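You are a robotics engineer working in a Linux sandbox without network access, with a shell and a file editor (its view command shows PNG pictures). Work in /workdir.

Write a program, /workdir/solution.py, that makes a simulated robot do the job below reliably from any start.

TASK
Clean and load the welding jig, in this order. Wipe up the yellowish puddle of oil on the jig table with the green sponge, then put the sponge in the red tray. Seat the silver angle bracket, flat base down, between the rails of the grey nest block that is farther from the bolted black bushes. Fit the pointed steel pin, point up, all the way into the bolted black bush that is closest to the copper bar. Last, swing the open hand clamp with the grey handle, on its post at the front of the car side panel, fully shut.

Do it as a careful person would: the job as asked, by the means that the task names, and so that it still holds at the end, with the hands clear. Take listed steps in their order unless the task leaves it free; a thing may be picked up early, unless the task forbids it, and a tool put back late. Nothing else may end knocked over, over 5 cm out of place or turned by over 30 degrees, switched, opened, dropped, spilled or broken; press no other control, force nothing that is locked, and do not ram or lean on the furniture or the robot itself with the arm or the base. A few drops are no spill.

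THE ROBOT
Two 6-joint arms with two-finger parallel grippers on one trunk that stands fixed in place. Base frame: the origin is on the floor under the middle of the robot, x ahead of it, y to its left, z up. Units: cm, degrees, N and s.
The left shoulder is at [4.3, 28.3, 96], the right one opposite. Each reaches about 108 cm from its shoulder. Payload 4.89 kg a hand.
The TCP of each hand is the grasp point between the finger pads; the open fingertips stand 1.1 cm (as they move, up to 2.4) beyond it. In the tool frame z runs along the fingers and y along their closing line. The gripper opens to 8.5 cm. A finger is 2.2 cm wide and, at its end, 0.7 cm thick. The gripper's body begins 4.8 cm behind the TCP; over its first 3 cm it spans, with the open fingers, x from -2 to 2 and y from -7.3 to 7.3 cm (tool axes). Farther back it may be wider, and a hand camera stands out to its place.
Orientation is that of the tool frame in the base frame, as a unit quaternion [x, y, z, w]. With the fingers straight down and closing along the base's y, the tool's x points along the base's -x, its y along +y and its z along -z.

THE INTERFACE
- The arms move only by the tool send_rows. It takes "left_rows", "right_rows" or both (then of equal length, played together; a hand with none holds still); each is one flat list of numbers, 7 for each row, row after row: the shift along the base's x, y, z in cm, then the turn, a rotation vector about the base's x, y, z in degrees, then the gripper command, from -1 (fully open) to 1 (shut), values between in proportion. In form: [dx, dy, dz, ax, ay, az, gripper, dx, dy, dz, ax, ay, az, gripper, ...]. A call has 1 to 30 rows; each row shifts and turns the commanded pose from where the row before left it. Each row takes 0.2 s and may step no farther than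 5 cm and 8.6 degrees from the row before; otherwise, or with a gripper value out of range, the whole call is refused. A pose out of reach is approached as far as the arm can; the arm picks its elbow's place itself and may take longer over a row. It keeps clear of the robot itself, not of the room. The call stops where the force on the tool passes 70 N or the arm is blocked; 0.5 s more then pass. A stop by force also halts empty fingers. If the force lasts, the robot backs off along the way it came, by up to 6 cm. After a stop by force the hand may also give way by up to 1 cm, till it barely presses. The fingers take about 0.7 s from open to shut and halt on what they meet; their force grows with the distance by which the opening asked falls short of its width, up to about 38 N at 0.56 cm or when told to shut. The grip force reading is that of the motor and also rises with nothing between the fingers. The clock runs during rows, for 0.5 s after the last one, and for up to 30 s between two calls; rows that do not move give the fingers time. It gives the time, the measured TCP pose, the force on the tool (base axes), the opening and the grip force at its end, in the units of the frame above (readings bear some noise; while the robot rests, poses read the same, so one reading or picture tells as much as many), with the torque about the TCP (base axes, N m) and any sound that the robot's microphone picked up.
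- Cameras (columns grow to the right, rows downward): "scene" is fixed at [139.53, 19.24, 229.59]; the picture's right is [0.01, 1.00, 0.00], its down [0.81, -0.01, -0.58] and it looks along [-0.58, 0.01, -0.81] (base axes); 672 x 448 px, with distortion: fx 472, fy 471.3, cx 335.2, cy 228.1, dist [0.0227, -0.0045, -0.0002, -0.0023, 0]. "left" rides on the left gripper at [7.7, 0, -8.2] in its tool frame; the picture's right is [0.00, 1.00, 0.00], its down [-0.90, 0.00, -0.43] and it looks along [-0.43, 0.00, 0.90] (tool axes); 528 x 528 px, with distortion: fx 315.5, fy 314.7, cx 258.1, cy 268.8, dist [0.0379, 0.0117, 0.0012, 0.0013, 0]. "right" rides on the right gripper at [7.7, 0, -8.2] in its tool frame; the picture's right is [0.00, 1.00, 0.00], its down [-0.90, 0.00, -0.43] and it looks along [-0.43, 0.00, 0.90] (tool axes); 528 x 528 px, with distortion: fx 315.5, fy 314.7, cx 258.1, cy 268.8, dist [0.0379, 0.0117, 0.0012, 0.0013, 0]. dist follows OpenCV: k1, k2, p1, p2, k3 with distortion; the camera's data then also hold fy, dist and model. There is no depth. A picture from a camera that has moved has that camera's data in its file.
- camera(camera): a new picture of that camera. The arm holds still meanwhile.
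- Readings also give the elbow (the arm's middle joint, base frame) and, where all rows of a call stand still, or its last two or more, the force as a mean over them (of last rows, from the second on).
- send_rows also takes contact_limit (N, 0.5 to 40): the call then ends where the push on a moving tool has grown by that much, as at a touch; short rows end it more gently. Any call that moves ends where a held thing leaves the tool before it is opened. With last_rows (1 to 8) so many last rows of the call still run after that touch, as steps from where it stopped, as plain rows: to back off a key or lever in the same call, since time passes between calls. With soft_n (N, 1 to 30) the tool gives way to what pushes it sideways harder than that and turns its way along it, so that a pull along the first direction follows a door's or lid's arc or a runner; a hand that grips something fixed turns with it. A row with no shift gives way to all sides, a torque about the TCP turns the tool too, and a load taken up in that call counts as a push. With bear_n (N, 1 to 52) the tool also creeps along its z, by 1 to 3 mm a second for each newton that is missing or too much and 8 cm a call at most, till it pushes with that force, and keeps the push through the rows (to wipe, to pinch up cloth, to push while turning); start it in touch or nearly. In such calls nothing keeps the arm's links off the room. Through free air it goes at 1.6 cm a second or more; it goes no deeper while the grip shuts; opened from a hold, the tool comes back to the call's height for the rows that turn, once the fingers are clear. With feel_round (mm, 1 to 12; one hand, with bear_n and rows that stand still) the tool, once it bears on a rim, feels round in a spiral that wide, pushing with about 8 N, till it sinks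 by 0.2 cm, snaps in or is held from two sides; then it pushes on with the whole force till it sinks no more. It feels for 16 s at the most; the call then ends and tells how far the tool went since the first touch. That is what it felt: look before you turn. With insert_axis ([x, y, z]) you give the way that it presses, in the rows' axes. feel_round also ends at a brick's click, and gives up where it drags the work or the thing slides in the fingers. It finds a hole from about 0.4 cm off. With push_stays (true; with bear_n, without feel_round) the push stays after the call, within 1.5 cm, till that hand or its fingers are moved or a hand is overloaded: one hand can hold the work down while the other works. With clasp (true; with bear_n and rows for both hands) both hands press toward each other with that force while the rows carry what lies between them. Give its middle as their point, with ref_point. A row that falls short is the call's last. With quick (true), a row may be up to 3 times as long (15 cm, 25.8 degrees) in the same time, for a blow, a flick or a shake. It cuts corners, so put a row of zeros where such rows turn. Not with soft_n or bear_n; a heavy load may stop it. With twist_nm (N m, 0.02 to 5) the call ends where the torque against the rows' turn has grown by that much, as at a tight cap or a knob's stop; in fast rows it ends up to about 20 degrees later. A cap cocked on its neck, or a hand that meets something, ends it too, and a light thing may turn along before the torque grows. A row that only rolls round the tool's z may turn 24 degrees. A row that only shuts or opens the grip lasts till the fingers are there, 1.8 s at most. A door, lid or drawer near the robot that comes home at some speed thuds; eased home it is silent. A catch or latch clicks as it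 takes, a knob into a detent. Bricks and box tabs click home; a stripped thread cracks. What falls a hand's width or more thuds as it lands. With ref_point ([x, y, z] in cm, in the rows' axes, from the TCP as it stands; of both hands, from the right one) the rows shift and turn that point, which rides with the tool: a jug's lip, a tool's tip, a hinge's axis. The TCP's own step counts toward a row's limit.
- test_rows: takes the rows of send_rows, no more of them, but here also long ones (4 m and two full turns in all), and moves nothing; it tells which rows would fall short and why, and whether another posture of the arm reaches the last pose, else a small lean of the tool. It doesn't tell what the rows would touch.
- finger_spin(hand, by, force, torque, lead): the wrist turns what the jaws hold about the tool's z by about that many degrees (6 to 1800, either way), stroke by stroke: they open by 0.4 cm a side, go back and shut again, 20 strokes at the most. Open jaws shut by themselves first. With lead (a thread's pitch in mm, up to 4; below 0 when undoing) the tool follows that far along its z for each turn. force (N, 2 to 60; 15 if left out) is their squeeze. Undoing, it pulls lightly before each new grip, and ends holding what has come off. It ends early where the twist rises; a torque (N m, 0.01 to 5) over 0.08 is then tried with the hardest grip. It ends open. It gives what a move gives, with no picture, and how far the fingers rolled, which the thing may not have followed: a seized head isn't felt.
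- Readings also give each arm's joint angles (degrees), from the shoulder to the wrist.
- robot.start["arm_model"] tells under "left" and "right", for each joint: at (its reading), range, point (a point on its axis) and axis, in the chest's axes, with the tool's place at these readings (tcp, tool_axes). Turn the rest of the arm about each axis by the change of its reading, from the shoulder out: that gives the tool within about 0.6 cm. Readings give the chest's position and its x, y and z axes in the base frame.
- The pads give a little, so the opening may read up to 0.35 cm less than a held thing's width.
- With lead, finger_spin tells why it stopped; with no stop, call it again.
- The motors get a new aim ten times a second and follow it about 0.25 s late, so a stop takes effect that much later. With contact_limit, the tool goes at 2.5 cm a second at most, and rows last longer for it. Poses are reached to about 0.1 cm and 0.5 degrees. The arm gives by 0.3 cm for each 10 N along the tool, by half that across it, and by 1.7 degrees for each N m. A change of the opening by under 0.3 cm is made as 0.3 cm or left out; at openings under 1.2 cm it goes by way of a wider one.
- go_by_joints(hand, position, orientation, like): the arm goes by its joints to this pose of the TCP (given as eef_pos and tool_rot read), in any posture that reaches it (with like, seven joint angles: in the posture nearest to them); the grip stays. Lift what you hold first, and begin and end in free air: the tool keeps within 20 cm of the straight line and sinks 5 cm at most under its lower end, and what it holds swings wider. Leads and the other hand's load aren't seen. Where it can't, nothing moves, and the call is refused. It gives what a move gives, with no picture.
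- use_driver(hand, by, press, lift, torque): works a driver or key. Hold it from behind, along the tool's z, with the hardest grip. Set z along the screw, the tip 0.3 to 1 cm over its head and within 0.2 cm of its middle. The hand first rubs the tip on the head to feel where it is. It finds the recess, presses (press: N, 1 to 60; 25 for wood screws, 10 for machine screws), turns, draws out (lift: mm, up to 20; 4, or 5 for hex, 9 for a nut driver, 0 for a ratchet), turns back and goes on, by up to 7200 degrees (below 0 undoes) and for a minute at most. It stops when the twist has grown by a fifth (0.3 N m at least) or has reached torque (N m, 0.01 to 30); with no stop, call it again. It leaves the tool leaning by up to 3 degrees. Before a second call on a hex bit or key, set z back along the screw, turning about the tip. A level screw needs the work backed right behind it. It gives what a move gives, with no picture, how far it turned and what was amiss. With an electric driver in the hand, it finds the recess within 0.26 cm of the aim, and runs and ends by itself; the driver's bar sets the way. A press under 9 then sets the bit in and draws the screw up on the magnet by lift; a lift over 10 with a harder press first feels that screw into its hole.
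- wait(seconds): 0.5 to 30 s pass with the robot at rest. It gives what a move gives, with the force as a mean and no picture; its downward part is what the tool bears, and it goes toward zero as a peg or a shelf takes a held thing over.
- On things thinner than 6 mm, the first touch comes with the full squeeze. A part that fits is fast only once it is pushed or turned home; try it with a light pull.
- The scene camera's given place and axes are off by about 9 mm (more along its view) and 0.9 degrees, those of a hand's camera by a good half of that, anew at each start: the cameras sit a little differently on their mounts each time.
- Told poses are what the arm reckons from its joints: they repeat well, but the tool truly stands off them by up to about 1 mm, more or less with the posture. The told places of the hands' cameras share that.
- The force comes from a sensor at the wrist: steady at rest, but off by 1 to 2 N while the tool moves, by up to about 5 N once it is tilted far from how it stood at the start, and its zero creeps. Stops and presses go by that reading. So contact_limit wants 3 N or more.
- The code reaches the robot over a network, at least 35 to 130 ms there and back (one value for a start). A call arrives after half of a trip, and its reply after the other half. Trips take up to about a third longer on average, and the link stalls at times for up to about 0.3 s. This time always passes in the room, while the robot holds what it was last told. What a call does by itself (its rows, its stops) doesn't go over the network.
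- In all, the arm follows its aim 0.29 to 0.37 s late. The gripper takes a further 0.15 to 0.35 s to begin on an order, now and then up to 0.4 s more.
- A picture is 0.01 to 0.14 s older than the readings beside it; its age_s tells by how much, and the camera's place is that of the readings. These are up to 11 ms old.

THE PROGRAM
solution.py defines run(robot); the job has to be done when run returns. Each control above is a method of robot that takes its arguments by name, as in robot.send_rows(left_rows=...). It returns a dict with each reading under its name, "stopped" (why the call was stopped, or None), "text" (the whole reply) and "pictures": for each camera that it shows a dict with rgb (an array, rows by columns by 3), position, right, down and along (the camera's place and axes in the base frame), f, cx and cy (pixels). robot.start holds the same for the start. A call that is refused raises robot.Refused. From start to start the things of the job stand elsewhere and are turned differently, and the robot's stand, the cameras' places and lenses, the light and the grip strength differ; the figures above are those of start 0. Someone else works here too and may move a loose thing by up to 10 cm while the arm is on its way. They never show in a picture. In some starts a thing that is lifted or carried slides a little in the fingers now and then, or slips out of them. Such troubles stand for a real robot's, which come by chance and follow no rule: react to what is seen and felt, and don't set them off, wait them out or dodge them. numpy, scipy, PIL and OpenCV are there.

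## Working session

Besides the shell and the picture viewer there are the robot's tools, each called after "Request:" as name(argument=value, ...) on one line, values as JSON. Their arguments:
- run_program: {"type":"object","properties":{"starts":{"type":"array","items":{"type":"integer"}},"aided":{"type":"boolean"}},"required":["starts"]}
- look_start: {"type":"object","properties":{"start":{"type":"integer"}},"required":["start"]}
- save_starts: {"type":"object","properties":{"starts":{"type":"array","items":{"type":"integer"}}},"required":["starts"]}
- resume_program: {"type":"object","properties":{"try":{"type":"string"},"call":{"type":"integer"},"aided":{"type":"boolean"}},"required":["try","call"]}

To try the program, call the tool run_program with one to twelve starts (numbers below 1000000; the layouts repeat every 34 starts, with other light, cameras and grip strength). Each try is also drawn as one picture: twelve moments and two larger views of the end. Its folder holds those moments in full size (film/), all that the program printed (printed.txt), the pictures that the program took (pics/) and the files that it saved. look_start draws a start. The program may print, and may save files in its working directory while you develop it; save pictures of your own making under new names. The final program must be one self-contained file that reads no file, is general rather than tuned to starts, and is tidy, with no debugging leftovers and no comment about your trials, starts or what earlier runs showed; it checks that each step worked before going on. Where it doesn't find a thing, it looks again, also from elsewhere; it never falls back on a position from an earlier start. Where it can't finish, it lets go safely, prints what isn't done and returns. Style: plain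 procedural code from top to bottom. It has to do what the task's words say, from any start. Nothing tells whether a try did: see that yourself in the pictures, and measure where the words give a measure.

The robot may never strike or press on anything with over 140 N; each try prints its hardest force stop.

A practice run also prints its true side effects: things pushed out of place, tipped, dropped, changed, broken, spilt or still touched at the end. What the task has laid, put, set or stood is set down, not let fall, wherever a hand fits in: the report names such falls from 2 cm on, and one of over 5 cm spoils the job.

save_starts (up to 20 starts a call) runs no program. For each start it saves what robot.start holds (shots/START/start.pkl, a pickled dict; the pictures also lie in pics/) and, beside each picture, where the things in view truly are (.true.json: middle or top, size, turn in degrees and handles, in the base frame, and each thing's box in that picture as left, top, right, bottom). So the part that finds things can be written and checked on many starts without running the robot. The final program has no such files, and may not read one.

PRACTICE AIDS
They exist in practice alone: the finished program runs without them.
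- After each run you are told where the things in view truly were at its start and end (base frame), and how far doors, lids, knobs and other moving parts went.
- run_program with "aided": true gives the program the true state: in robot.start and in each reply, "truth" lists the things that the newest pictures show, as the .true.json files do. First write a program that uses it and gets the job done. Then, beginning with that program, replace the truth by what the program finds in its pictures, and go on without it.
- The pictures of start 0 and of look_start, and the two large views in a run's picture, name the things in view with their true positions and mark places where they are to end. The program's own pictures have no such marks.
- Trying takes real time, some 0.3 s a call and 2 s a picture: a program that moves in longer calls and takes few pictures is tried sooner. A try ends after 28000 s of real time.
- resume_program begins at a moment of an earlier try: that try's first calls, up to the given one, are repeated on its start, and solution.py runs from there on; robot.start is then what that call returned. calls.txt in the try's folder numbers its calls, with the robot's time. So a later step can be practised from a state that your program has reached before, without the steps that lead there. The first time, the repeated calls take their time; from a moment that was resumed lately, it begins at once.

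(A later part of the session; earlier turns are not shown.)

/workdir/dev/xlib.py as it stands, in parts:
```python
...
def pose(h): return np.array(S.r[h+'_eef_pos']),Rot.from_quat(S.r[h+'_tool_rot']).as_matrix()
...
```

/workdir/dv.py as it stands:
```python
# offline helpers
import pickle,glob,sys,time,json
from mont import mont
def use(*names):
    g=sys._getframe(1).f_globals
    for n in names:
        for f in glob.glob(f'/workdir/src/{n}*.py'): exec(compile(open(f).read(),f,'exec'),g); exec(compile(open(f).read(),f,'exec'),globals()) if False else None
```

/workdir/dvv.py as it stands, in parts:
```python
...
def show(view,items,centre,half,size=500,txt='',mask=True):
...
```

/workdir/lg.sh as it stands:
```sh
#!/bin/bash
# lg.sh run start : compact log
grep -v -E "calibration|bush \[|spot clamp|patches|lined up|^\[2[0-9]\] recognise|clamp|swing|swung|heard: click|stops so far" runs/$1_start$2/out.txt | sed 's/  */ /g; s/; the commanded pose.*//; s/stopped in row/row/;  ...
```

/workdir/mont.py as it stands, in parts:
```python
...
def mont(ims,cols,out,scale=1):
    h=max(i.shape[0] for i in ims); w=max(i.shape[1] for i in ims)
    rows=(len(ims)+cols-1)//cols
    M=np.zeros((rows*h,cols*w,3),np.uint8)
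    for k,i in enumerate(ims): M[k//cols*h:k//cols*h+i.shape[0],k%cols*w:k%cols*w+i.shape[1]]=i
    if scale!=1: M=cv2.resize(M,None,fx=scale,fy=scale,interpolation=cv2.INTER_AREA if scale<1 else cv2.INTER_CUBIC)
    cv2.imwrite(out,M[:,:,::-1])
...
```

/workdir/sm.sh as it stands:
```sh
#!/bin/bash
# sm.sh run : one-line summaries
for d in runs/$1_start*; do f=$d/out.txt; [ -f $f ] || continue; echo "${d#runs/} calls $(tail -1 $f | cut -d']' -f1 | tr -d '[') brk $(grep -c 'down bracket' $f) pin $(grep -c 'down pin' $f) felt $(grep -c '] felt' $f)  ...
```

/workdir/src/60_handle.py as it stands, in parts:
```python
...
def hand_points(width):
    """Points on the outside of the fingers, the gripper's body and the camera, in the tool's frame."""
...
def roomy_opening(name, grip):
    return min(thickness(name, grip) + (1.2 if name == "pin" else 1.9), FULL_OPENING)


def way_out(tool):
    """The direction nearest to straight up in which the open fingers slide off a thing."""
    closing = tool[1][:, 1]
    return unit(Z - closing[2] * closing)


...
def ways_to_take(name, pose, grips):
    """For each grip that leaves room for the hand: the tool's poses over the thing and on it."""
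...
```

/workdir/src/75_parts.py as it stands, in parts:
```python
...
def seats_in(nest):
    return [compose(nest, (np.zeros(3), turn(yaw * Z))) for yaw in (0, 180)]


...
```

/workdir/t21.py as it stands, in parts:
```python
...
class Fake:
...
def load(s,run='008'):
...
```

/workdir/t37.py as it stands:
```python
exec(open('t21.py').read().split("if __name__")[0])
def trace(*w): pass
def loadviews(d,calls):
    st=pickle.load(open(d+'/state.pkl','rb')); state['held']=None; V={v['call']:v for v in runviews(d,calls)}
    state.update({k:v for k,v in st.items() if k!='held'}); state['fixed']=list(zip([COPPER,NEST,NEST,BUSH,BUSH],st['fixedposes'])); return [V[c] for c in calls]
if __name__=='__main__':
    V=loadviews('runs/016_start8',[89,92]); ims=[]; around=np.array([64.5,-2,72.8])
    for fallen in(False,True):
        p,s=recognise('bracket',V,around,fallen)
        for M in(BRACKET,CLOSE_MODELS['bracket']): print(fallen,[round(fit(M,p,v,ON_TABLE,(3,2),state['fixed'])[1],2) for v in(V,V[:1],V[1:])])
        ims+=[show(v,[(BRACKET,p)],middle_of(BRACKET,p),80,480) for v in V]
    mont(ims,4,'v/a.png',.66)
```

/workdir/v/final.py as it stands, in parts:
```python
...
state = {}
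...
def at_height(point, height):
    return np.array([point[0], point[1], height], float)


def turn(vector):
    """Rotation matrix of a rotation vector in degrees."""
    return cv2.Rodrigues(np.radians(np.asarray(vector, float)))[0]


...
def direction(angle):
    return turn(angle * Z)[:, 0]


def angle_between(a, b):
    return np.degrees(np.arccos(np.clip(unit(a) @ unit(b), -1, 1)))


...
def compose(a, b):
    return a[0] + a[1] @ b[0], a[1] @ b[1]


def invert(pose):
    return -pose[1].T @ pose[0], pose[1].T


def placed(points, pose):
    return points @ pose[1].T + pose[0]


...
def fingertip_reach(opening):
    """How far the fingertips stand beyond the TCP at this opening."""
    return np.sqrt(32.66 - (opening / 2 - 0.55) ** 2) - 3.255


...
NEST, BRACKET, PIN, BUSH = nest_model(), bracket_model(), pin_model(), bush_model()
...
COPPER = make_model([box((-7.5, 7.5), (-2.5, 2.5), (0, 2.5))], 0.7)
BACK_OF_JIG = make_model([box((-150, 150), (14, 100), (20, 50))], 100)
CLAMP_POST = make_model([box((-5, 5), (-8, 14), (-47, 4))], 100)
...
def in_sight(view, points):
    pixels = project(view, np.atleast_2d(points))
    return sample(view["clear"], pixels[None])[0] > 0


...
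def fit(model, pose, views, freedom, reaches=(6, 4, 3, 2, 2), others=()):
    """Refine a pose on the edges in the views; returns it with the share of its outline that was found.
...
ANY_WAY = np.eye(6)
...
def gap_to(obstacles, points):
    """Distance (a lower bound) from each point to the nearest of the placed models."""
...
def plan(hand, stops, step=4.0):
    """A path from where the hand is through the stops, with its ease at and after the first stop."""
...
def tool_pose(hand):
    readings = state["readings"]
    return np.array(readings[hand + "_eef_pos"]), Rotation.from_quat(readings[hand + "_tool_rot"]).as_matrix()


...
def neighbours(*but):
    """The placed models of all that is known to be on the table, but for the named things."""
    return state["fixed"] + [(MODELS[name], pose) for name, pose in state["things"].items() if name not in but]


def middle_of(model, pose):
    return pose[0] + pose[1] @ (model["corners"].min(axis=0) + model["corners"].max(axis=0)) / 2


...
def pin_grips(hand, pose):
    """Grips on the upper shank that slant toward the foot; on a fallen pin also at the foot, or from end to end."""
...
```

```bash
cd /workdir && ./sm.sh 025 | cut -c1-110; for s in 126 134 103; do echo == $s; ./lg.sh 025 $s | grep -v -E "truth held|TRUTH moved|File |\^\^|Traceback|^ *(return|raise|carry|goal|twice)|~~" | tail -9 | cut -c1-120; done; cat > t61.py <<'E'
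exec(open('t37.py').read().split("if __name__=='__main__':\n    V=load")[0])
ims=[]
for s in (126,134,103):
    d=f'runs/025_start{s}'; log=pickle.load(open(d+'/log.pkl','rb')); calls=[i for i,x in enumerate(log) if x[0]=='camera'][-2:]
    V=loadviews(d,calls); p=state['things']['pin']; ims+=[show(v,[(PIN,p)],middle_of(PIN,p),130,420) for v in V]
mont(ims[::2]+ims[1::2],3,'v/a.png',1)
E
python3 t61.py && echo ok
```

```text
025_start102 calls 308 brk 2 pin 1 felt 3 strokes 1 takes 8 moved 1 left 0 stops 0 | The job is done. ok cpu 7
025_start103 calls  brk 1 pin 0 felt 1 strokes 1 takes 8 moved 0 left 0 stops 0 | Trying again: there is no ro
025_start117 calls 275 brk 1 pin 1 felt 1 strokes 1 takes 5 moved 6 left 1 stops 1 | The job is done. ok cpu 9
025_start126 calls  brk 3 pin 0 felt 3 strokes 1 takes 10 moved 0 left 0 stops 0 | Trying again: there is no r
025_start130 calls 230 brk 1 pin 1 felt 1 strokes 1 takes 5 moved 0 left 0 stops 0 | The job is done. ok cpu 3
025_start134 calls  brk 10 pin 0 felt 9 strokes 1 takes 8 moved 0 left 0 stops 0 | Trying again: there is no r
== 126
[340] locate pin [91.88 -7.2 72.65] 0.6
[343] recognise pin poses_fallen 78 0.56 [93.53 -3.58 72.16] 97
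[343] recognise pin poses_fallen 78 0.56 [93.53 -3.58 72.16] 97
<run_path>.Trouble: there is no room to take the pin

During handling of the above exception, another exception occurred:

<run_path>.Trouble: there is no room to take the pin

== 134

[373] locate pin [110.21 -8.47 72.66] 0.63
[376] recognise pin poses_fallen 88 0.61 [106.27 -8.95 72.17] 97
<run_path>.Trouble: there is no room to take the pin

During handling of the above exception, another exception occurred:

<run_path>.Trouble: there is no room to take the pin

== 103
[271] locate pin [ 88.89 -15.97 72.86] 0.59
[274] recognise pin poses_fallen 72 0.55 [ 91.13 -12.67 72.37] 97
[274] recognise pin poses_fallen 72 0.55 [ 91.13 -12.67 72.37] 97
<run_path>.Trouble: there is no room to take the pin

During handling of the above exception, another exception occurred:

<run_path>.Trouble: there is no room to take the pin

ok
```

View /workdir/v/a.png

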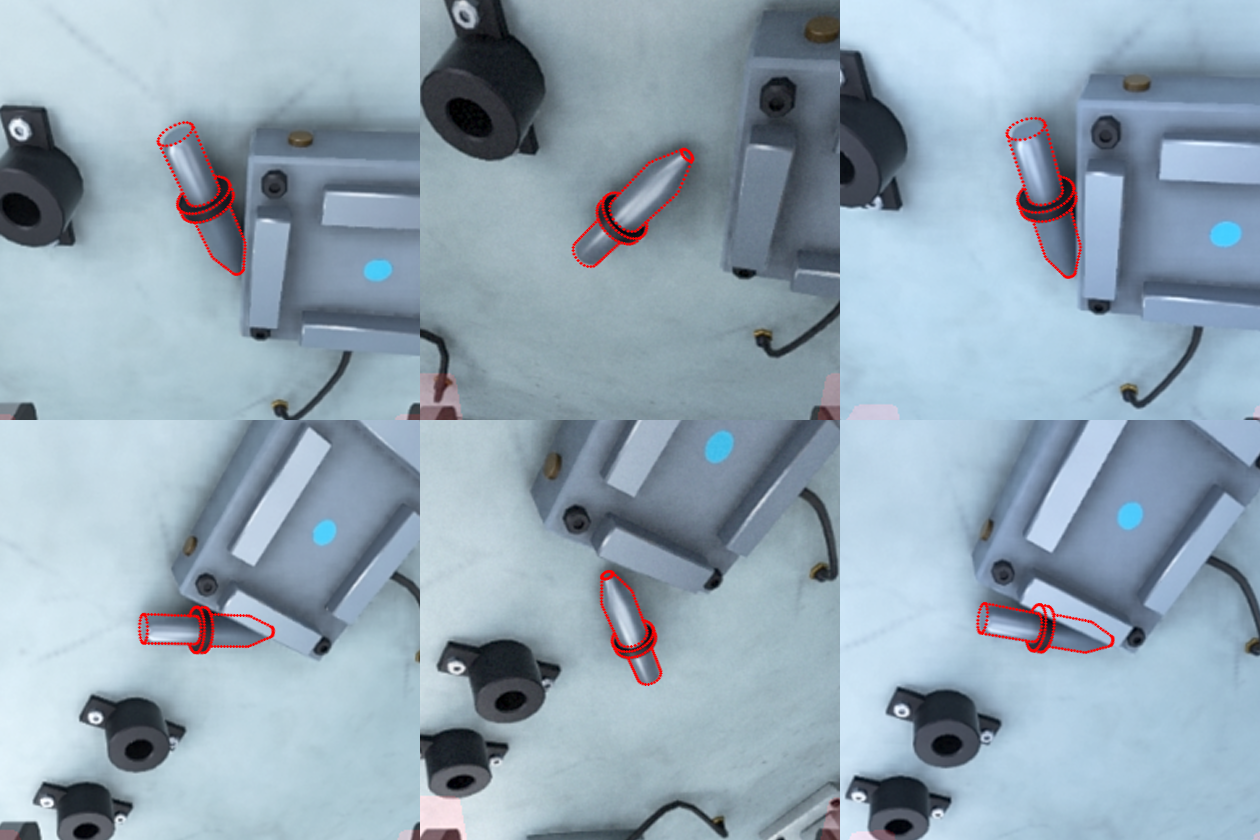

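```bash
cd /workdir && cat > t62.py <<'E'
exec(open('t21.py').read().split("if __name__")[0])
def loadend(d):
    st=pickle.load(open(d+'/state.pkl','rb')); log=pickle.load(open(d+'/log.pkl','rb'))
    state.clear(); state.update(st); state['robot']=Fake(); state['held']=None
    fp=st['fixedposes']; state['fixed']=list(zip([COPPER,NEST,NEST,BUSH,BUSH],fp)); nest,bush=fp[1],fp[3]; V=direction(st['back']); U=np.cross(V,Z); O=at_height(nest[0],st['table'])
    state['room']=[(BACK_OF_JIG,(O,turn((st['back']-90)*Z))),(CLAMP_POST,(at_height(O-28*U+11*V,117.5),turn((st['back']-90)*Z)))]
    rd={}; last=max(i for i,x in enumerate(log) if x[0]=='camera')
    for n,k,r in log[:last]:
        if n!='test_rows': rd.update(r)
    state['readings']=rd; state['aims']={h:tool_pose(h) for h in('left','right')}; return nest,bush
if __name__=='__main__':
  for s in (126,134,103):
    nest,bush=loadend(f'runs/025_start{s}'); pose=state['things']['pin']; G=pin_grips('right',pose)
    def gap(g):
        t=compose(pose,g); w=roomy_opening('pin',g); P=np.vstack([placed(hand_points(w),t)+l*way_out(t) for l in(0,1.5,3)]); return round(min(gap_to(neighbours('pin'),P).min(),P[:,2].min()-state['table']),1)
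    print(s,[gap(g) for g in G]); T=ways_to_take('pin',pose,G); print('  ',[(round(angle_between(t[1][1][:,2],-Z)),round(plan('right',t,8.0)[1])) for t in T], np.linalg.norm(pose[0][:2]-state['arms']['right']['points'][0][:2]))
E
python3 t62.py | sed 's/np.float64//g;s/[()]//g'; ./lg.sh 025 134 | grep -E "FAULT|down|felt|way|seated|in hand|nest" | cut -c1-110 | head -50
```

```text
126 [-1.3, -1.2, -1.4, -1.3, -1.1, -1.1, -1.1, -1.1, -1.1, -1.0, -0.4, -0.3, -0.8, -0.4, 0.0, 0.0, 0.0, 0.2, 0.2, 0.3, -1.0, -1.0, -0.9, -1.1, -1.1, -0.9, -0.7, -1.4, -1.4, -0.7]
   [] 92.6617422999329
134 [-0.2, 0.2, -0.5, -0.2, 0.3, 0.3, 0.3, 0.3, 0.3, 0.3, 0.1, 0.8, 0.4, 0.7, 0.8, 0.8, 0.8, 0.8, 0.8, 0.7, -0.1, -0.1, -0.5, 0.4, 0.4, -0.5, -1.1, 0.2, 0.3, -1.1]
   [20, -6, 10, -9, 0, -6, 0, -99, 25, -10, 25, -99, 45, -6, 30, -9, 20, -6, 45, -99, 30, -99, 10, -9, 0, -10, 0, -99, 25, -6, 25, -99, 45, -99, 20, -9, 20, -10, 40, -10, 40, -8] 109.47687739649012
103 [-1.3, -1.2, -1.3, -1.3, -1.1, -1.1, -1.1, -1.1, -1.1, -1.2, -0.6, -0.5, -0.8, -0.6, -0.5, -0.5, -0.5, -0.4, -0.4, -0.4, -0.4, -0.4, -0.3, -0.7, -0.7, -0.3, -0.0, -0.8, -0.8, -0.0]
   [] 86.87951679897382
FAULTS {'sponge': ('slide', 49), 'bracket': ('move', 12), 'pin': ('drop', 20)}
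[62] way sponge True lean 0.81 0.0 yaw 74.95 134.85 6.6 53.21
[72] FAULT slide sponge [-0.09 0. -0.04] 9.92
[99] FAULT move bracket [74.96 1.44 70.95] [73.25 8.88 70.95]
[103] way bracket True lean 15.0 15.0 yaw 44.94 45.15 8.0 35.8
[114] way bracket True lean 15.0 15.0 yaw 49.99 45.15 8.0 35.78
[125] FAULT drop bracket [71.5 14.06 76.38]
[137] way bracket True lean 0.0 0.0 yaw -32.55 135.15 0.25 15.79
[148] in hand bracket 0.22 0.62 [-0.21 0. 0.13] [0. 1.43 0. ]
[148] nest 0.39 [-0.06 -0.08 0. ] [ 0. 0. -0.8]
[155] down bracket 1.12
[156] felt [0.19 0.12 0.66]
[158] in hand bracket 0.55 0.62 [ 0.07 0. -0.1 ] [-0. 1.04 0. ]
[158] nest 0.37 [-0.08 -0.07 0. ] [ 0. 0. -0.33]
[160] down bracket 1.07
[161] felt [-0.58 0.28 0.38]
[170] seated 0.66 [0.7 0.15 0.68] 10.3
[177] way bracket True lean 18.45 15.0 yaw 43.5 45.15 8.0 43.89
[188] in hand bracket 0.38 0.46 [-0.08 0. -0.08] [ 0. -0.33 0. ]
[188] nest 0.33 [-0.07 -0.01 0. ] [ 0. 0. -1.87]
[193] down bracket 1.37
[194] felt [-0.08 0.03 0.24]
[203] seated 0.5 [0.13 0.39 1.55] 7.98
[210] way bracket True lean 27.51 15.0 yaw 44.84 45.15 8.0 43.98
[222] in hand bracket 0.25 0.45 [-0.28 0. -0.35] [ 0. -0.29 0. ]
[222] nest 0.45 [-0.03 0.15 0. ] [0. 0. 0.02]
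[233] down bracket 2.38
[234] felt [-0.27 -0.03 2.36]
[236] in hand bracket 0.42 0.52 [ 0.06 -0. -0.03] [-0. -0.31 -0. ]
[236] nest 0.32 [ 0.01 -0.03 0. ] [0. 0. 1.85]
[245] down bracket 2.05
[246] felt [0.45 0.3 2.08]
[248] in hand bracket 0.55 0.54 [-0.26 -0. -0.78] [ 0. -0.23 0. ]
[248] nest 0.29 [ 0.05 -0.07 0. ] [0. 0. 0.63]
[255] down bracket 1.93
[256] felt [-0.45 -0.1 1.88]
[258] in hand bracket 0.43 0.5 [-0.11 -0. -0.5 ] [-0. 0.53 0. ]
[258] nest 0.31 [ 0.01 -0.09 0. ] [0. 0. 0.52]
[266] down bracket 2.0
[267] felt [0.42 0.26 2.02]
[269] in hand bracket 0.32 0.46 [ 0.08 0. -0.16] [0. 0.13 0. ]
[269] nest 0.29 [ 0.03 -0.07 0. ] [0. 0. 0.52]
[282] down bracket 1.86
[283] felt [0.09 0.07 1.8 ]
[285] in hand bracket 0.3 0.39 [ 0.24 -0. 0.41] [-0. -0.09 0. ]
[285] nest 0.3 [ 0.04 -0.1 0. ] [0. 0. 0.53]
[291] down bracket 1.93
[292] felt [0.1 0.39 1.95]
[304] seated 0.45 [-0.2 -1.08 1.46] 14.07
[311] way bracket True lean 31.94 15.0 yaw 52.11 45.15 8.0 43.96
```

```bash
cd /workdir && ./lg.sh 025 134 | sed -n '/^\[13[0-9]\]/,/^\[24[0-9]\]/p' | grep -v recognise | cut -c1-110; echo; ./lg.sh 025 126 | grep -E "FAULT|down|felt|way|seated|Trouble|TRUTH seen" | cut -c1-100
```

```text
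[133] TRUTH seen gusset bracket [73. 14.2 72.8] -33.0 0
[133] locate bracket [71.84 12.5 70.95] 0.17
[137] way bracket True lean 0.0 0.0 yaw -32.55 135.15 0.25 15.79
[140] still bracket [-0.34 0. 0. ] 0.56
[143] still bracket [-0.1 -0. 0. ] 0.51
[145] gripped [0.12 0.09 0. ]
[148] truth held [-0.15 0.02 -0.01] yaw 134.0 tilt 0 est yaw 135.1 tilt 0.3
[148] in hand bracket 0.22 0.62 [-0.21 0. 0.13] [0. 1.43 0. ]
[148] nest 0.39 [-0.06 -0.08 0. ] [ 0. 0. -0.8]
[155] down bracket 1.12
[156] TEXT: the right tool went since the first touch: [-0.24, -0.39, -0.83]
[156] felt [0.19 0.12 0.66]
[158] truth held [ 0.11 0.12 -0.22] yaw 136.0 tilt 9 est yaw 136.9 tilt 8.9
[158] in hand bracket 0.55 0.62 [ 0.07 0. -0.1 ] [-0. 1.04 0. ]
[158] nest 0.37 [-0.08 -0.07 0. ] [ 0. 0. -0.33]
[160] down bracket 1.07
[161] TEXT: the right tool went since the first touch: [-0.39, 0.02, -0.71]
[161] felt [-0.58 0.28 0.38]
[167] TRUTH seen gusset bracket [67.5 24.3 76.4] 136.0 9
[170] seated 0.66 [0.7 0.15 0.68] 10.3
[173] locate bracket [67.34 24.7 74.63] 0.67
[177] way bracket True lean 18.45 15.0 yaw 43.5 45.15 8.0 43.89
[180] still bracket [-0.14 -0.26 0. ] 0.51
[183] still bracket [-0.09 -0.26 0. ] 0.58
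[185] gripped [0.33 0.57 0. ]
[188] truth held [ 0.2 -0.1 0.01] yaw 134.0 tilt 1 est yaw 135.3 tilt 0.4
[188] in hand bracket 0.38 0.46 [-0.08 0. -0.08] [ 0. -0.33 0. ]
[188] nest 0.33 [-0.07 -0.01 0. ] [ 0. 0. -1.87]
[193] down bracket 1.37
[194] TEXT: the right tool went since the first touch: [-0.07, -0.15, -1.12]
[194] felt [-0.08 0.03 0.24]
[200] TRUTH seen gusset bracket [67.8 23.9 76.4] 134.0 14
[203] seated 0.5 [0.13 0.39 1.55] 7.98
[206] locate bracket [67.74 24.15 75.5 ] 0.53
[210] way bracket True lean 27.51 15.0 yaw 44.84 45.15 8.0 43.98
[213] still bracket [-0.45 -0.42 0. ] 0.38
[216] still bracket [-0.53 -0.17 0. ] 0.41
[219] gripped [0.48 0.25 0. ]
[222] truth held [-0.53 -0.28 0.89] yaw 141.0 tilt 2 est yaw 135.0 tilt 0.0
[222] in hand bracket 0.25 0.45 [-0.28 0. -0.35] [ 0. -0.29 0. ]
[222] nest 0.45 [-0.03 0.15 0. ] [0. 0. 0.02]
[233] down bracket 2.38
[234] TEXT: the right tool went since the first touch: [-0.39, 0.08, 0.01]
[234] felt [-0.27 -0.03 2.36]
[236] truth held [-0.25 -0.28 1.2 ] yaw 137.0 tilt 4 est yaw 130.8 tilt 0.7
[236] in hand bracket 0.42 0.52 [ 0.06 -0. -0.03] [-0. -0.31 -0. ]
[236] nest 0.32 [ 0.01 -0.03 0. ] [0. 0. 1.85]
[245] down bracket 2.05

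FAULTS {'sponge': ('slide', 57), 'bracket': ('drop', 17), 'pin': ('drop', 21)}
[3] TRUTH seen gusset bracket [67.9 8.5 72.8] -45.0 0
[3] TRUTH seen locating pin [76.4 -2.8 75. ] -45.0 0
[55] way sponge True lean 0.32 0.0 yaw 74.77 135.07 6.6 43.04
[65] FAULT slide sponge [-0.55 0. 0.08] -6.48
[78] way bracket True lean 15.0 15.0 yaw 45.05 44.96 8.0 33.01
[90] FAULT drop bracket [63.37 23.57 75.91]
[98] TRUTH seen gusset bracket [64.8 22.2 74.8] -45.0 36
[102] way bracket True lean 39.99 15.0 yaw 34.68 44.96 8.0 32.67
[112] TRUTH seen gusset bracket [65.2 21.8 74.7] -45.0 33
[120] down bracket 0.91
[121] felt [-0.57 -0.52 0.12]
[127] TRUTH seen gusset bracket [60.3 30.7 76.3] -45.0 11
[130] seated 0.69 [0.04 0.91 0.39] 5.14
[137] way bracket True lean 11.68 30.0 yaw 46.44 44.96 8.0 27.14
[155] down bracket 1.58
[156] felt [0.11 0.15 1.04]
[157] FAULT drop bracket [60.95 31.21 75.11]
[165] TRUTH seen gusset bracket [60.7 31.1 75.8] -45.0 0
 raise Trouble(f"there is no room to take the {name}")
<run_path>.Trouble: there is no room to take the bracket
[183] way bracket True lean 11.71 15.0 yaw 44.12 44.96 8.0 25.41
[206] down bracket 1.53
[207] felt [ 0.07 0.11 -0.2 ]
[216] seated 0.72 [-0.08 -0.06 -0.09] 0.87
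[220] way pin True lean 40.0 40.0 yaw -115.91 -115.89 1.8 24.8
[234] FAULT drop pin [94.69 -8.56 75.94]
[241] TRUTH seen locating pin [88. -9.3 72.2] -90.0 98
[245] way pin True lean 30.0 67.0 yaw 7.35 -120.0 1.8 16.69
[257] FAULT drop pin [ 97.02 -12.35 75.86]
[265] TRUTH seen locating pin [93.5 -3.6 72.2] 170.0 98
[275] way pin False lean 25.0 25.0 yaw -114.17 -135.0 1.8 17.13
[296] way pin False lean 25.0 25.0 yaw 65.62 45.0 1.8 34.48
[316] way pin False lean 45.0 45.0 yaw 65.72 45.0 1.8 8.41
 raise Trouble(f"there is no room to take the {name}")
<run_path>.Trouble: there is no room to take the pin
 raise Trouble(f"there is no room to take the {name}")
<run_path>.Trouble: there is no room to take the pin
 raise Trouble(f"there is no room to take the {name}")
<run_path>.Trouble: there is no room to take the pin
```

```bash
cd /workdir && cat > t63.py <<'E'
exec(open('t62.py').read().split("if __name__=='__main__':\n  for")[0])
d='runs/025_start126'; loadend(d); log=pickle.load(open(d+'/log.pkl','rb')); print(state['things']['pin'][0],state['table'])
for c in range(275,335):
    n,k,r=log[c]
    if n=='send_rows' and r.get('stopped'):
        tool=(np.array(r['right_eef_pos']),Rotation.from_quat(r['right_tool_rot']).as_matrix()); w=r['right_gripper_width']; P=hand_points(w); g=gap_to(state['fixed'],placed(P,tool)); rows=np.reshape(k['right_rows'],(-1,7))
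        print(c,'went',(tool[0][2]-log[c-1][2].get('right_eef_pos',[0,0,0])[2]).round(2),'of',rows[:,2].sum().round(2),r['right_contact_force'],r['right_moment'],'gap',g.min().round(2),P[g.argmin()],'tip',round(fingertip_reach(w),2),'w',w,'low',placed(P,tool)[:,2].min().round(2),'pin gap',gap_to([(PIN,state['things']['pin'])],placed(P,tool)).min().round(2))
        W=placed(P,tool); o=np.argsort(g)[:4]; print('    ',[(P[i].round(1).tolist(),placed(W[i],invert(state['fixed'][2][1])).round(1).tolist()) for i in o])
E
python3 t63.py; ./lg.sh 025 126 | sed -n '/^\[27[0-9]\]/,/^\[32[0-9]\]/p' | grep -v recognise | cut -c1-100 | head -12
```

```text
[91.88 -7.21 72.65] 70.94480348862568
281 went -2.9 of -3.5 [-0.2, 0.2, -1.0] [-0.26, -0.17, -0.21] gap 0.26 [ 1.1  -2.25  2.38] tip 2.38 w 3.0 low 72.29 pin gap 0.74
     [([1.1, -2.2, 2.4], [-6.2, 3.9, -0.7]), ([1.1, -2.2, 1.6], [-6.3, 4.2, 0.0]), ([0.0, -2.2, 2.4], [-6.5, 4.8, -1.2]), ([0.0, -2.2, 1.6], [-6.6, 5.1, -0.5])]
301 went -2.53 of -3.5 [-0.7, 1.7, -0.1] [-0.3, -0.03, -0.17] gap 0.12 [-1.1   2.25  2.38] tip 2.38 w 3.0 low 72.76 pin gap 0.66
     [([-1.1, 2.2, 2.4], [-6.0, 3.8, -0.3]), ([-1.1, 2.2, 1.6], [-6.1, 4.1, 0.5]), ([0.0, 2.2, 2.4], [-6.4, 4.7, -0.7]), ([0.0, 2.2, 1.6], [-6.5, 5.0, 0.0])]
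321 went -3.15 of -3.5 [-1.5, 2.2, -1.5] [-0.27, -0.21, -0.46] gap 0.21 [-1.1   2.25  2.38] tip 2.38 w 3.0 low 72.13 pin gap 0.62
     [([-1.1, 2.2, 2.4], [-6.1, 3.9, -0.3]), ([-1.1, 2.2, 1.6], [-6.3, 4.5, 0.3]), ([0.0, 2.2, 2.4], [-6.4, 4.7, -1.0]), ([0.0, 2.2, 1.6], [-6.6, 5.2, -0.5])]
[275] way pin False lean 25.0 25.0 yaw -114.17 -135.0 1.8 17.13
[278] still pin [-0.09 0. 0. ] 0.57
[286] locate pin [91.9 -7.19 72.65] 0.59
[296] way pin False lean 25.0 25.0 yaw 65.62 45.0 1.8 34.48
[299] still pin [-0.06 0.07 0. ] 0.52
[306] locate pin [91.91 -7.21 72.65] 0.59
[316] way pin False lean 45.0 45.0 yaw 65.72 45.0 1.8 8.41
[319] still pin [-0.06 0.16 0. ] 0.54
[326] locate pin [91.9 -7.2 72.65] 0.6
```

```bash
cd /workdir
./lg.sh 025 130 | grep -E "FAULT|sponge" | cut -c1-100 | tail -8; cat > t64.py <<'E'
exec(open('t37.py').read().split("if __name__=='__main__':\n    V=load")[0])
for d in sorted(glob.glob('runs/02[01]_start*'))[::2]:
    try: log=pickle.load(open(d+'/log.pkl','rb'))
    except Exception: continue
    cams=[i for i,x in enumerate(log) if x[0]=='camera']; V=loadviews(d,cams[2:9]); nest,bush=state['fixed'][1][1],state['fixed'][3][1]
    W=sorted([v for v in V if in_sight(v,nest[0])[0]],key=lambda v:np.linalg.norm(v['told'][0]-nest[0]))[:2]
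    a=[round(float(fit(BRACKET,s,W,ANY_WAY,others=[(NEST,nest)])[1]),2) for s in seats_in(nest)]
    W=sorted([v for v in V if in_sight(v,bush[0])[0]],key=lambda v:np.linalg.norm(v['told'][0]-bush[0]))[:2]
    b=round(float(fit(PIN,(bush[0],np.eye(3)),W,ANY_WAY,others=[(BUSH,bush)])[1]),2) if W else None
    print(d[5:],a,b,end=' | ')
E
python3 t64.py; echo; grep -h -E "seated|fitted" runs/02[015]*/out.txt | awk '{print $2,$3}' | sort | awk '{a[$1]=a[$1]" "$2} END{for(k in a)print k,a[k]}'
```

```text
[79] locate sponge [ 41.1 -28.63 70.96] 0.69
[80] way sponge True lean 0.36 0.0 yaw 5.33 89.92 6.6 19.81
[83] still sponge [-0.05 0. 0. ] 0.87
[87] still sponge [-0.02 -0.02 0. ] 0.8
[90] FAULT drop sponge [ 43.38 -14.41 74.86]
[98] sponge in tray [7.54 4.4 3. ]
[145] FAULT move pin [ 47.03 -71.03 70.94] [ 54.56 -67.94 70.94]
[171] FAULT drop pin [ 55.61 -73.32 76.55]
020_start1020 [0.32, 0.24] 0.19 | 020_start1030 [0.29, 0.24] 0.15 | 020_start1044 [0.32, 0.21] 0.14 | 020_start1049 [0.32, 0.23] 0.13 | 021_start2041 [0.32, 0.23] 0.14 | 021_start2046 [0.3, 0.22] 0.16 | 021_start2064 [0.36, 0.27] 0.13 | 021_start2069 [0.33, 0.22] 0.15 | 021_start2072 [0.29, 0.24] 0.13 | 
seated  0.45 0.5 0.62 0.63 0.64 0.64 0.65 0.66 0.66 0.66 0.66 0.67 0.68 0.68 0.69 0.69 0.69 0.69 0.7 0.7 0.71 0.71 0.72 0.72 0.72 0.73 0.73 0.73 0.74
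fitted  0.61 0.62 0.64 0.66 0.66 0.67 0.68 0.69 0.69 0.69 0.7 0.71 0.71 0.71 0.73 0.73 0.73 0.73 0.73 0.74 0.75
```

```bash
cd /workdir && ls src && wc -l src/*.py && cat src/60_handle.py src/65_grips.py
```

```text
00_head.py
10_models.py
11_things.py
20_vision.py
21_colour.py
22_scan.py
30_arm.py
40_survey.py
50_find.py
60_handle.py
65_grips.py
70_wipe.py
75_parts.py
80_clamp.py
90_run.py
  106 src/00_head.py
   55 src/10_models.py
   80 src/11_things.py
  161 src/20_vision.py
   74 src/21_colour.py
   53 src/22_scan.py
  259 src/30_arm.py
  160 src/40_survey.py
  198 src/50_find.py
  208 src/60_handle.py
   81 src/65_grips.py
  155 src/70_wipe.py
   96 src/75_parts.py
  132 src/80_clamp.py
   61 src/90_run.py
 1879 total


# ---------------------------------------------------------------- picking up and carrying

def hand_points(width):
    """Points on the outside of the fingers, the gripper's body and the camera, in the tool's frame."""
    tip, outer = fingertip_reach(width), width / 2 + 0.75
    half = np.vstack([box((-1.1, 0, 1.1), (width / 2, outer), tip - np.arange(0, 4, 0.8)),
                      box((-1.5, 1.5), (width / 2 + 0.3, outer + 0.8), tip - np.arange(2.4, 4.5, 0.8)),
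                      box((-2, 2), (width / 2, outer + 0.7, outer + 2.2), (tip - 4.8,)),
                      box((-3, 0, 3), (0, 3.5, 7.3), (-6.5,)),
                      box((-2, 2), (2.5,), (-2, 1.5)) + CAMERA_ON_TOOL])
    return np.vstack([half, half * (1, -1, 1)])


def thickness(name, grip):
    """How much of a thing is between the pads; a grip is the tool's pose in the thing's own frame."""
    closing = np.abs(grip[1][:, 1])
    return {"sponge": 6.6, "bracket": 8.0 if closing[0] > 0.7 else 0.25, "pin": 8.1 if closing[2] > 0.7 else 1.8}[name]


def roomy_opening(name, grip):
    return min(thickness(name, grip) + (1.2 if name == "pin" else 1.9), FULL_OPENING)


def way_out(tool):
    """The direction nearest to straight up in which the open fingers slide off a thing."""
    closing = tool[1][:, 1]
    return unit(Z - closing[2] * closing)


def room_for_hand(name, tool, width):
    """Whether the open hand can come down round a thing to this pose, and go up from it."""
    points = np.vstack([placed(hand_points(width), tool) + lift * way_out(tool) for lift in (0, 1.5, 3)])
    return min(gap_to(neighbours(name), points).min(), points[:, 2].min() - state["table"]) > 0.12


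def carrying_path(name, grasp, start, goal, other_way):
    """Tool poses that bring a held thing from just over start to just over goal, clear of all below."""
    tools = [compose(pose, invert(grasp)) for pose in (start, goal)]
    tools = tools[:1] + between(*tools, 2.0, other_way)
    load = np.vstack([placed(MODELS[name]["points"][::7], grasp), hand_points(thickness(name, invert(grasp)))])
    points = np.vstack([placed(load, tool) for tool in tools])
    floor = np.full(len(points), state["table"] + TRAY_HEIGHT * (name == "sponge"))
    for model, pose in neighbours(name):
        heights = placed(model["corners"], pose)[:, 2]
        near = gap_to([(model, pose)], np.c_[points[:, :2], np.full(len(points), heights.min() + 0.2)]) < 2.5
        floor[near] = np.maximum(floor[near], heights.max())
    lifts = (floor + 1.2 - points[:, 2]).reshape(len(tools), -1).max(axis=1)
    heights = np.array([tool[0][2] for tool in tools]) + np.maximum(lifts, 0)
    steps_apart = np.abs(np.subtract.outer(*[np.arange(len(tools))] * 2))
    heights = (heights - 0.8 * np.maximum(steps_apart - 1, 0)).max(axis=1)
    return [(at_height(tool[0], height), tool[1]) for tool, height in zip(tools, heights)]


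def ways_to_take(name, pose, grips):
    """For each grip that leaves room for the hand: the tool's poses over the thing and on it."""
    takes = []
    for grip in grips:
        tool = compose(pose, grip)
        blocked = any(np.linalg.norm(tool[0] - place) < 1 and np.linalg.norm(turn_vector(tool[1] @ axes.T)) < 8
                      for place, axes in state["blocked"])
        if not blocked and room_for_hand(name, tool, roomy_opening(name, grip)):
            takes.append([shifted(tool, 5 * way_out(tool)), tool])
    return takes


def ways_to_bring(hand, name, pose, grips, goals):
    """The tool's poses for each way of taking a thing and bringing it to one of the goals."""
    takes = [take for take in ways_to_take(name, pose, grips) if plan(hand, take, 8.0)[1] > 0]
    goals = sorted(goals, key=lambda goal: np.linalg.norm(turn_vector(goal[1] @ pose[1].T)))
    for other_way, take, goal in itertools.product((False, True), takes, goals):
        grip = compose(invert(pose), take[1])
        if room_for_hand(name, compose(goal, grip), roomy_opening(name, grip)):
            yield take + carrying_path(name, invert(grip), pose, goal, other_way) + [compose(goal, grip)]


def lower_to_touch(hand, goal, force, step=0.3):
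    """Go down to goal unless something is touched first; returns whether it was."""
    return move(hand, goal, step, contact_limit=force) is not None


def check_hold(hand):
    """The fingers have to stand at the width of the thing and press on it."""
    least, most, force = {"sponge": (1.5, 6.5, 2.5), "bracket": (0.08, 8.3, 8), "pin": (0.6, 8.3, 8)}[state["held"]]
    if not (least < opening(hand) < most and state["readings"][hand + "_grasp_force"] > force):
        raise Mishap(f"the {state['held']} is not in the fingers")


def line_up(hand, wanted, within=0.03):
    """Bring the grasp to a pose, and correct the small error with which the arm settles there."""
    move(hand, compose(wanted, invert(state["grasp"])), 2.0)
    for count in range(12):
        (place, axes), aim = held_pose(hand), state["aims"][hand]
        miss, twist = flat(wanted[0] - place), turn_vector(wanted[1] @ axes.T)[2]
        if max(np.linalg.norm(miss), abs(twist) / 10) < within + 0.004 * count:
            break
        move(hand, (aim[0] + 0.7 * miss, turn(0.7 * twist * Z) @ aim[1]))
    trace("lined up", count, miss, twist)


def pick_up(hand, name, stops):
    """Bring the open fingers round a thing, watching that it stays where it was seen, and shut them."""
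    hover, grip = stops[0], compose(invert(state["things"][name]), stops[1])
    freedom = SLIDING if name == "pin" and state["things"][name][1][2, 2] > 0.99 else ON_TABLE
    state["grasp"], approach = invert(grip), 3.5 * way_out(hover)
    travel(hand, (at_height(hover[0], max(hover[0][2], state["table"] + CRUISING_HEIGHT - 2)), hover[1]))
    set_opening(hand, roomy_opening(name, grip))
    pose = confirm(hand, name, freedom)
    line_up(hand, shifted(pose, approach), 0.12)
    touched = lower_to_touch(hand, shifted(state["aims"][hand], -approach), 5, 0.5)
    if touched and held_pose(hand)[0][2] > pose[0][2] + 0.3:
        state["blocked"].append(stops[1])
        raise Mishap(f"the fingers met something on their way to the {name}")
    pose = confirm(hand, name, freedom)
    if np.linalg.norm(flat(pose[0] - held_pose(hand)[0])) > 0.2:
        move(hand, shifted(state["aims"][hand], flat(pose[0] - held_pose(hand)[0])))
    set_opening(hand, 4.2 if name == "sponge" else 0)
    if name != "sponge":
        pose = search(CLOSE_MODELS[name], [pose], [look(hand)], grid(0.1, 0.5, 0.5, 0), 0.1, freedom)[0][0]
        trace("gripped", pose[0] - state["things"][name][0])
        state["grasp"] = compose(invert(tool_pose(hand)), pose)
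    state["held"] = name
    check_hold(hand)
    state["blocked"] = []


def carry(hand, goal, short=0.0):
    """Lift the held thing and bring it over goal, or to this distance short of it."""
    start = compose(state["aims"][hand], state["grasp"])
    paths = [carrying_path(state["held"], state["grasp"], start, goal, other_way) for other_way in (False, True)]
    path = max(paths, key=lambda path: min(plan(hand, path)[1], 5))
    travel(hand, path[0], step=2.0)
    travel(hand, *[pose for pose in path[1:] if np.linalg.norm(flat(pose[0] - path[-1][0])) >= short])
    check_hold(hand)


def gap_below(hand):
    """The height of the held thing's lowest corner above the table."""
    return placed(MODELS[state["held"]]["corners"], held_pose(hand))[:, 2].min() - state["table"]


def let_go(hand):
    """Open the fingers, and take the hand straight up and clear."""
    name = state["held"]
    if name:
        gap = gap_below(hand)
        state["things"][name], state["held"] = shifted(held_pose(hand), -gap * (gap < 1) * Z), None
        set_opening(hand, roomy_opening(name, invert(state["grasp"])))
    move(hand, shifted(state["aims"][hand], 3 * way_out(state["aims"][hand])))
    rise(hand, state["table"] + CRUISING_HEIGHT)


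def set_down(hand):
    """Lower the held thing till it rests on something, and let go."""
    lower_to_touch(hand, shifted(state["aims"][hand], -(gap_below(hand) + 0.3) * Z), 3.5)
    let_go(hand)


def start_anew(hand):
    """After a mishap: take the hand clear, and expect a lost thing on the table, a little way back."""
    lost = state["held"]
    came_from = state["things"].get(lost)
    let_go(hand)
    if lost:
        model, last = MODELS[lost], state["things"][lost]
        way_back = flat(came_from[0] - last[0])
        place = middle_of(model, last) + way_back * 3 / max(np.linalg.norm(way_back), 3)
        state["things"][lost] = resting(model, swing(last[1][:, 2], Z) @ last[1], place, state["table"])


def watch_grasp(hand, view):
    """See whether the held part has slid between the pads, and note how it is held now."""
    check_hold(hand)
    tool, model, before = tool_pose(hand), CLOSE_MODELS[state["held"]], held_pose(hand)
    between_pads = [np.r_[tool[1][:, 0], 0, 0, 0], np.r_[tool[1][:, 2], 0, 0, 0], np.r_[0, 0, 0, tool[1][:, 1]]]
    unmoved = fit(model, before, [view], np.zeros((1, 6)), (2,))[1]
    guesses = [compose(compose(tool, (Z, turn(angle * Y))), shifted(state["grasp"], -Z)) for angle in range(-36, 37, 4)]
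    found = search(model, guesses, [view], grid(0.15, 1.8, 0, 1.8) @ tool[1].T, 0.15, between_pads, 4)
    found += [fit(model, before, [view], between_pads, reaches) for reaches in ((2, 2, 2), (6, 4, 3, 2, 2))]
    pose, score = best_of(found)
    trace("in hand", state["held"], unmoved, score, (pose[0] - before[0]) @ tool[1], turn_vector(pose[1] @ before[1].T) @ tool[1])
    if score > max(unmoved + 0.15, 0.3):
        state["grasp"] = compose(invert(tool), pose)


def nudges(hand, size):
    """Sideways offsets to try in turn; a picture tells least about the distance along its line of sight."""
    across = heading(tool_pose(hand)[1][:, 1])
    return [np.zeros(3)] * 2 + [size * direction(across + angle) for angle in (90, -90, 0, 180)]


def set_into(hand, seat, depth, slack):
    """Lower the held part into an opening of this depth; returns whether it came within slack of its seat.

    Where the part lands on the edge, the hand presses lightly and feels round for the way in.
    """
    line_up(hand, shifted(seat, (depth + 0.5) * Z))
    above = state["aims"][hand]
    lower_to_touch(hand, shifted(above, -(depth + 0.9) * Z), 3.5, 0.15)
    trace("down", state["held"], held_pose(hand)[0][2] - seat[0][2])
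    if held_pose(hand)[0][2] - seat[0][2] > 0.3:
        send(hand, [state["aims"][hand]] * 2, bear_n=10, feel_round=6, insert_axis=[0, 0, -1])
        trace("felt", held_pose(hand)[0] - seat[0])
    if held_pose(hand)[0][2] - seat[0][2] < slack:
        return True
    move(hand, shifted(state["aims"][hand], (above[0][2] + 0.5 - state["aims"][hand][0][2]) * Z), 1.0)
    return False


# ---------------------------------------------------------------- choosing a grip

def handy_first(hand, pose, yaws):
    """The yaws of the tool against a thing, sorted by how little they twist the wrist."""
    return sorted(yaws, key=lambda yaw: abs(wrap(heading(pose[1][:, 0]) + yaw - outward(hand, pose[0]) + 10)))


def sponge_grips(hand, pose, heights=(4.1,)):
    """Grips on the sponge's long sides, at its middle or nearer to an end."""
    return [(np.array([along, 0, height]), tool_turn(yaw)) for height in heights for along in (0, 2.2, -2.2)
            for yaw in handy_first(hand, pose, (0, 180))]


def bracket_grips(hand, pose):
    """Grips across the bracket's two gusseted ends, then pinches of its upright wall."""
    grips = []
    for leans, yaws in (((15, 0, 30, -15, -30), (90, -90)), ((0, -15, 15, -28, 28), (0, 180)),
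                        ((45, -45, 60, -60, 85, -85), (90, -90))):
        for lean, yaw in itertools.product(leans, handy_first(hand, pose, yaws)):
            axes = tool_turn(yaw, lean)
            half_tip = 1.1 * np.abs(axes[:, 0])
            if yaw % 180:
                tip, width = np.array([0, 2.35 - half_tip[1], 1.55 + half_tip[2]]), 8.0
            else:
                tip, width = np.array([0, 2.375, 1.75 + half_tip[2]]), 0.25
            grips.append((tip - axes[:, 2] * fingertip_reach(width), axes))
    return grips


def pin_grips(hand, pose):
    """Grips on the upper shank that slant toward the foot; on a fallen pin also at the foot, or from end to end."""
    axis, tools = pose[1][:, 2], []
    if axis[2] > 0.8:
        for lean, twist in itertools.product((40, 48), (35, -35, 60, -60, 90, -90, 125, -125)):
            toward = outward(hand, pose[0]) + twist
            axes = swing(Z, axis) @ tool_turn(toward + 180, lean, toward)
            tools.append((pose[0] + 5.7 * axis - axes[:, 2], axes))
    else:
        slants = ((30, 0), (20, 0), (45, 180), (30, 180), (10, 0), (0, 0), (0, 180), (-25, 0), (-25, 180), (-45, 180))
        for along, (lean, twist) in itertools.product((5.1, 1.4), slants):
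            axes = tool_turn(heading(-axis) + twist, lean, heading(-axis))
            tip = pose[0] + along * axis + Z * (1.1 * abs(axes[2, 0]) - 0.85)
            tools.append((tip - axes[:, 2] * fingertip_reach(1.8), axes))
        for lean, twist in itertools.product((0, 20, -20, 40, -40), (90, -90)):
            axes = tool_turn(heading(axis) + twist, lean)
            tip = pose[0] + 4 * axis + Z * (1.1 * abs(axes[2, 0]) - 1.0)
            tools.append((tip - axes[:, 2] * fingertip_reach(8.1), axes))
    return [compose(invert(pose), tool) for tool in tools]


def choose_way(hand, name, pose, goals):
    grips = {"sponge": sponge_grips, "bracket": bracket_grips, "pin": pin_grips}[name](hand, pose)
    return easiest(hand, ways_to_bring(hand, name, pose, grips, goals))


def take_part(hand, name, goals):
    """Pick a part up in a grip that suits one of the goals, and return that goal.

    Where no such grip is to be had, the part is first laid on a free patch of the table.
    """
    for _ in range(2):
        pose = locate(hand, name)
        stops = direct = choose_way(hand, name, pose, goals)
        if direct is None:
            lying = max(ways_to_lie(name, False) + ways_to_lie(name, True), key=lambda axes: axes[2] @ pose[1][2])
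            spares = [resting(MODELS[name], turn(yaw * Z) @ lying, place, state["table"])
                      for yaw in range(0, 360, 45) for place in state["free places"]]
            spares = (spare for spare in spares if choose_way(hand, name, spare, goals))
            stops = choose_way(hand, name, pose, list(itertools.islice(spares, 6)))
        if stops is None:
            break
        goal = compose(stops[-1], compose(invert(stops[1]), pose))
        trace("way", name, direct is not None, "lean", angle_between(stops[1][1][:, 2], -Z), angle_between(stops[-1][1][:, 2], -Z), "yaw", heading(-stops[1][1][:, 0]), heading(-stops[-1][1][:, 0]), thickness(name, compose(invert(pose), stops[1])), plan(hand, stops)[1])
        pick_up(hand, name, stops)
        if direct:
            return goal
        carry(hand, goal)
        set_down(hand)
    raise Trouble(f"there is no room to take the {name}")
```

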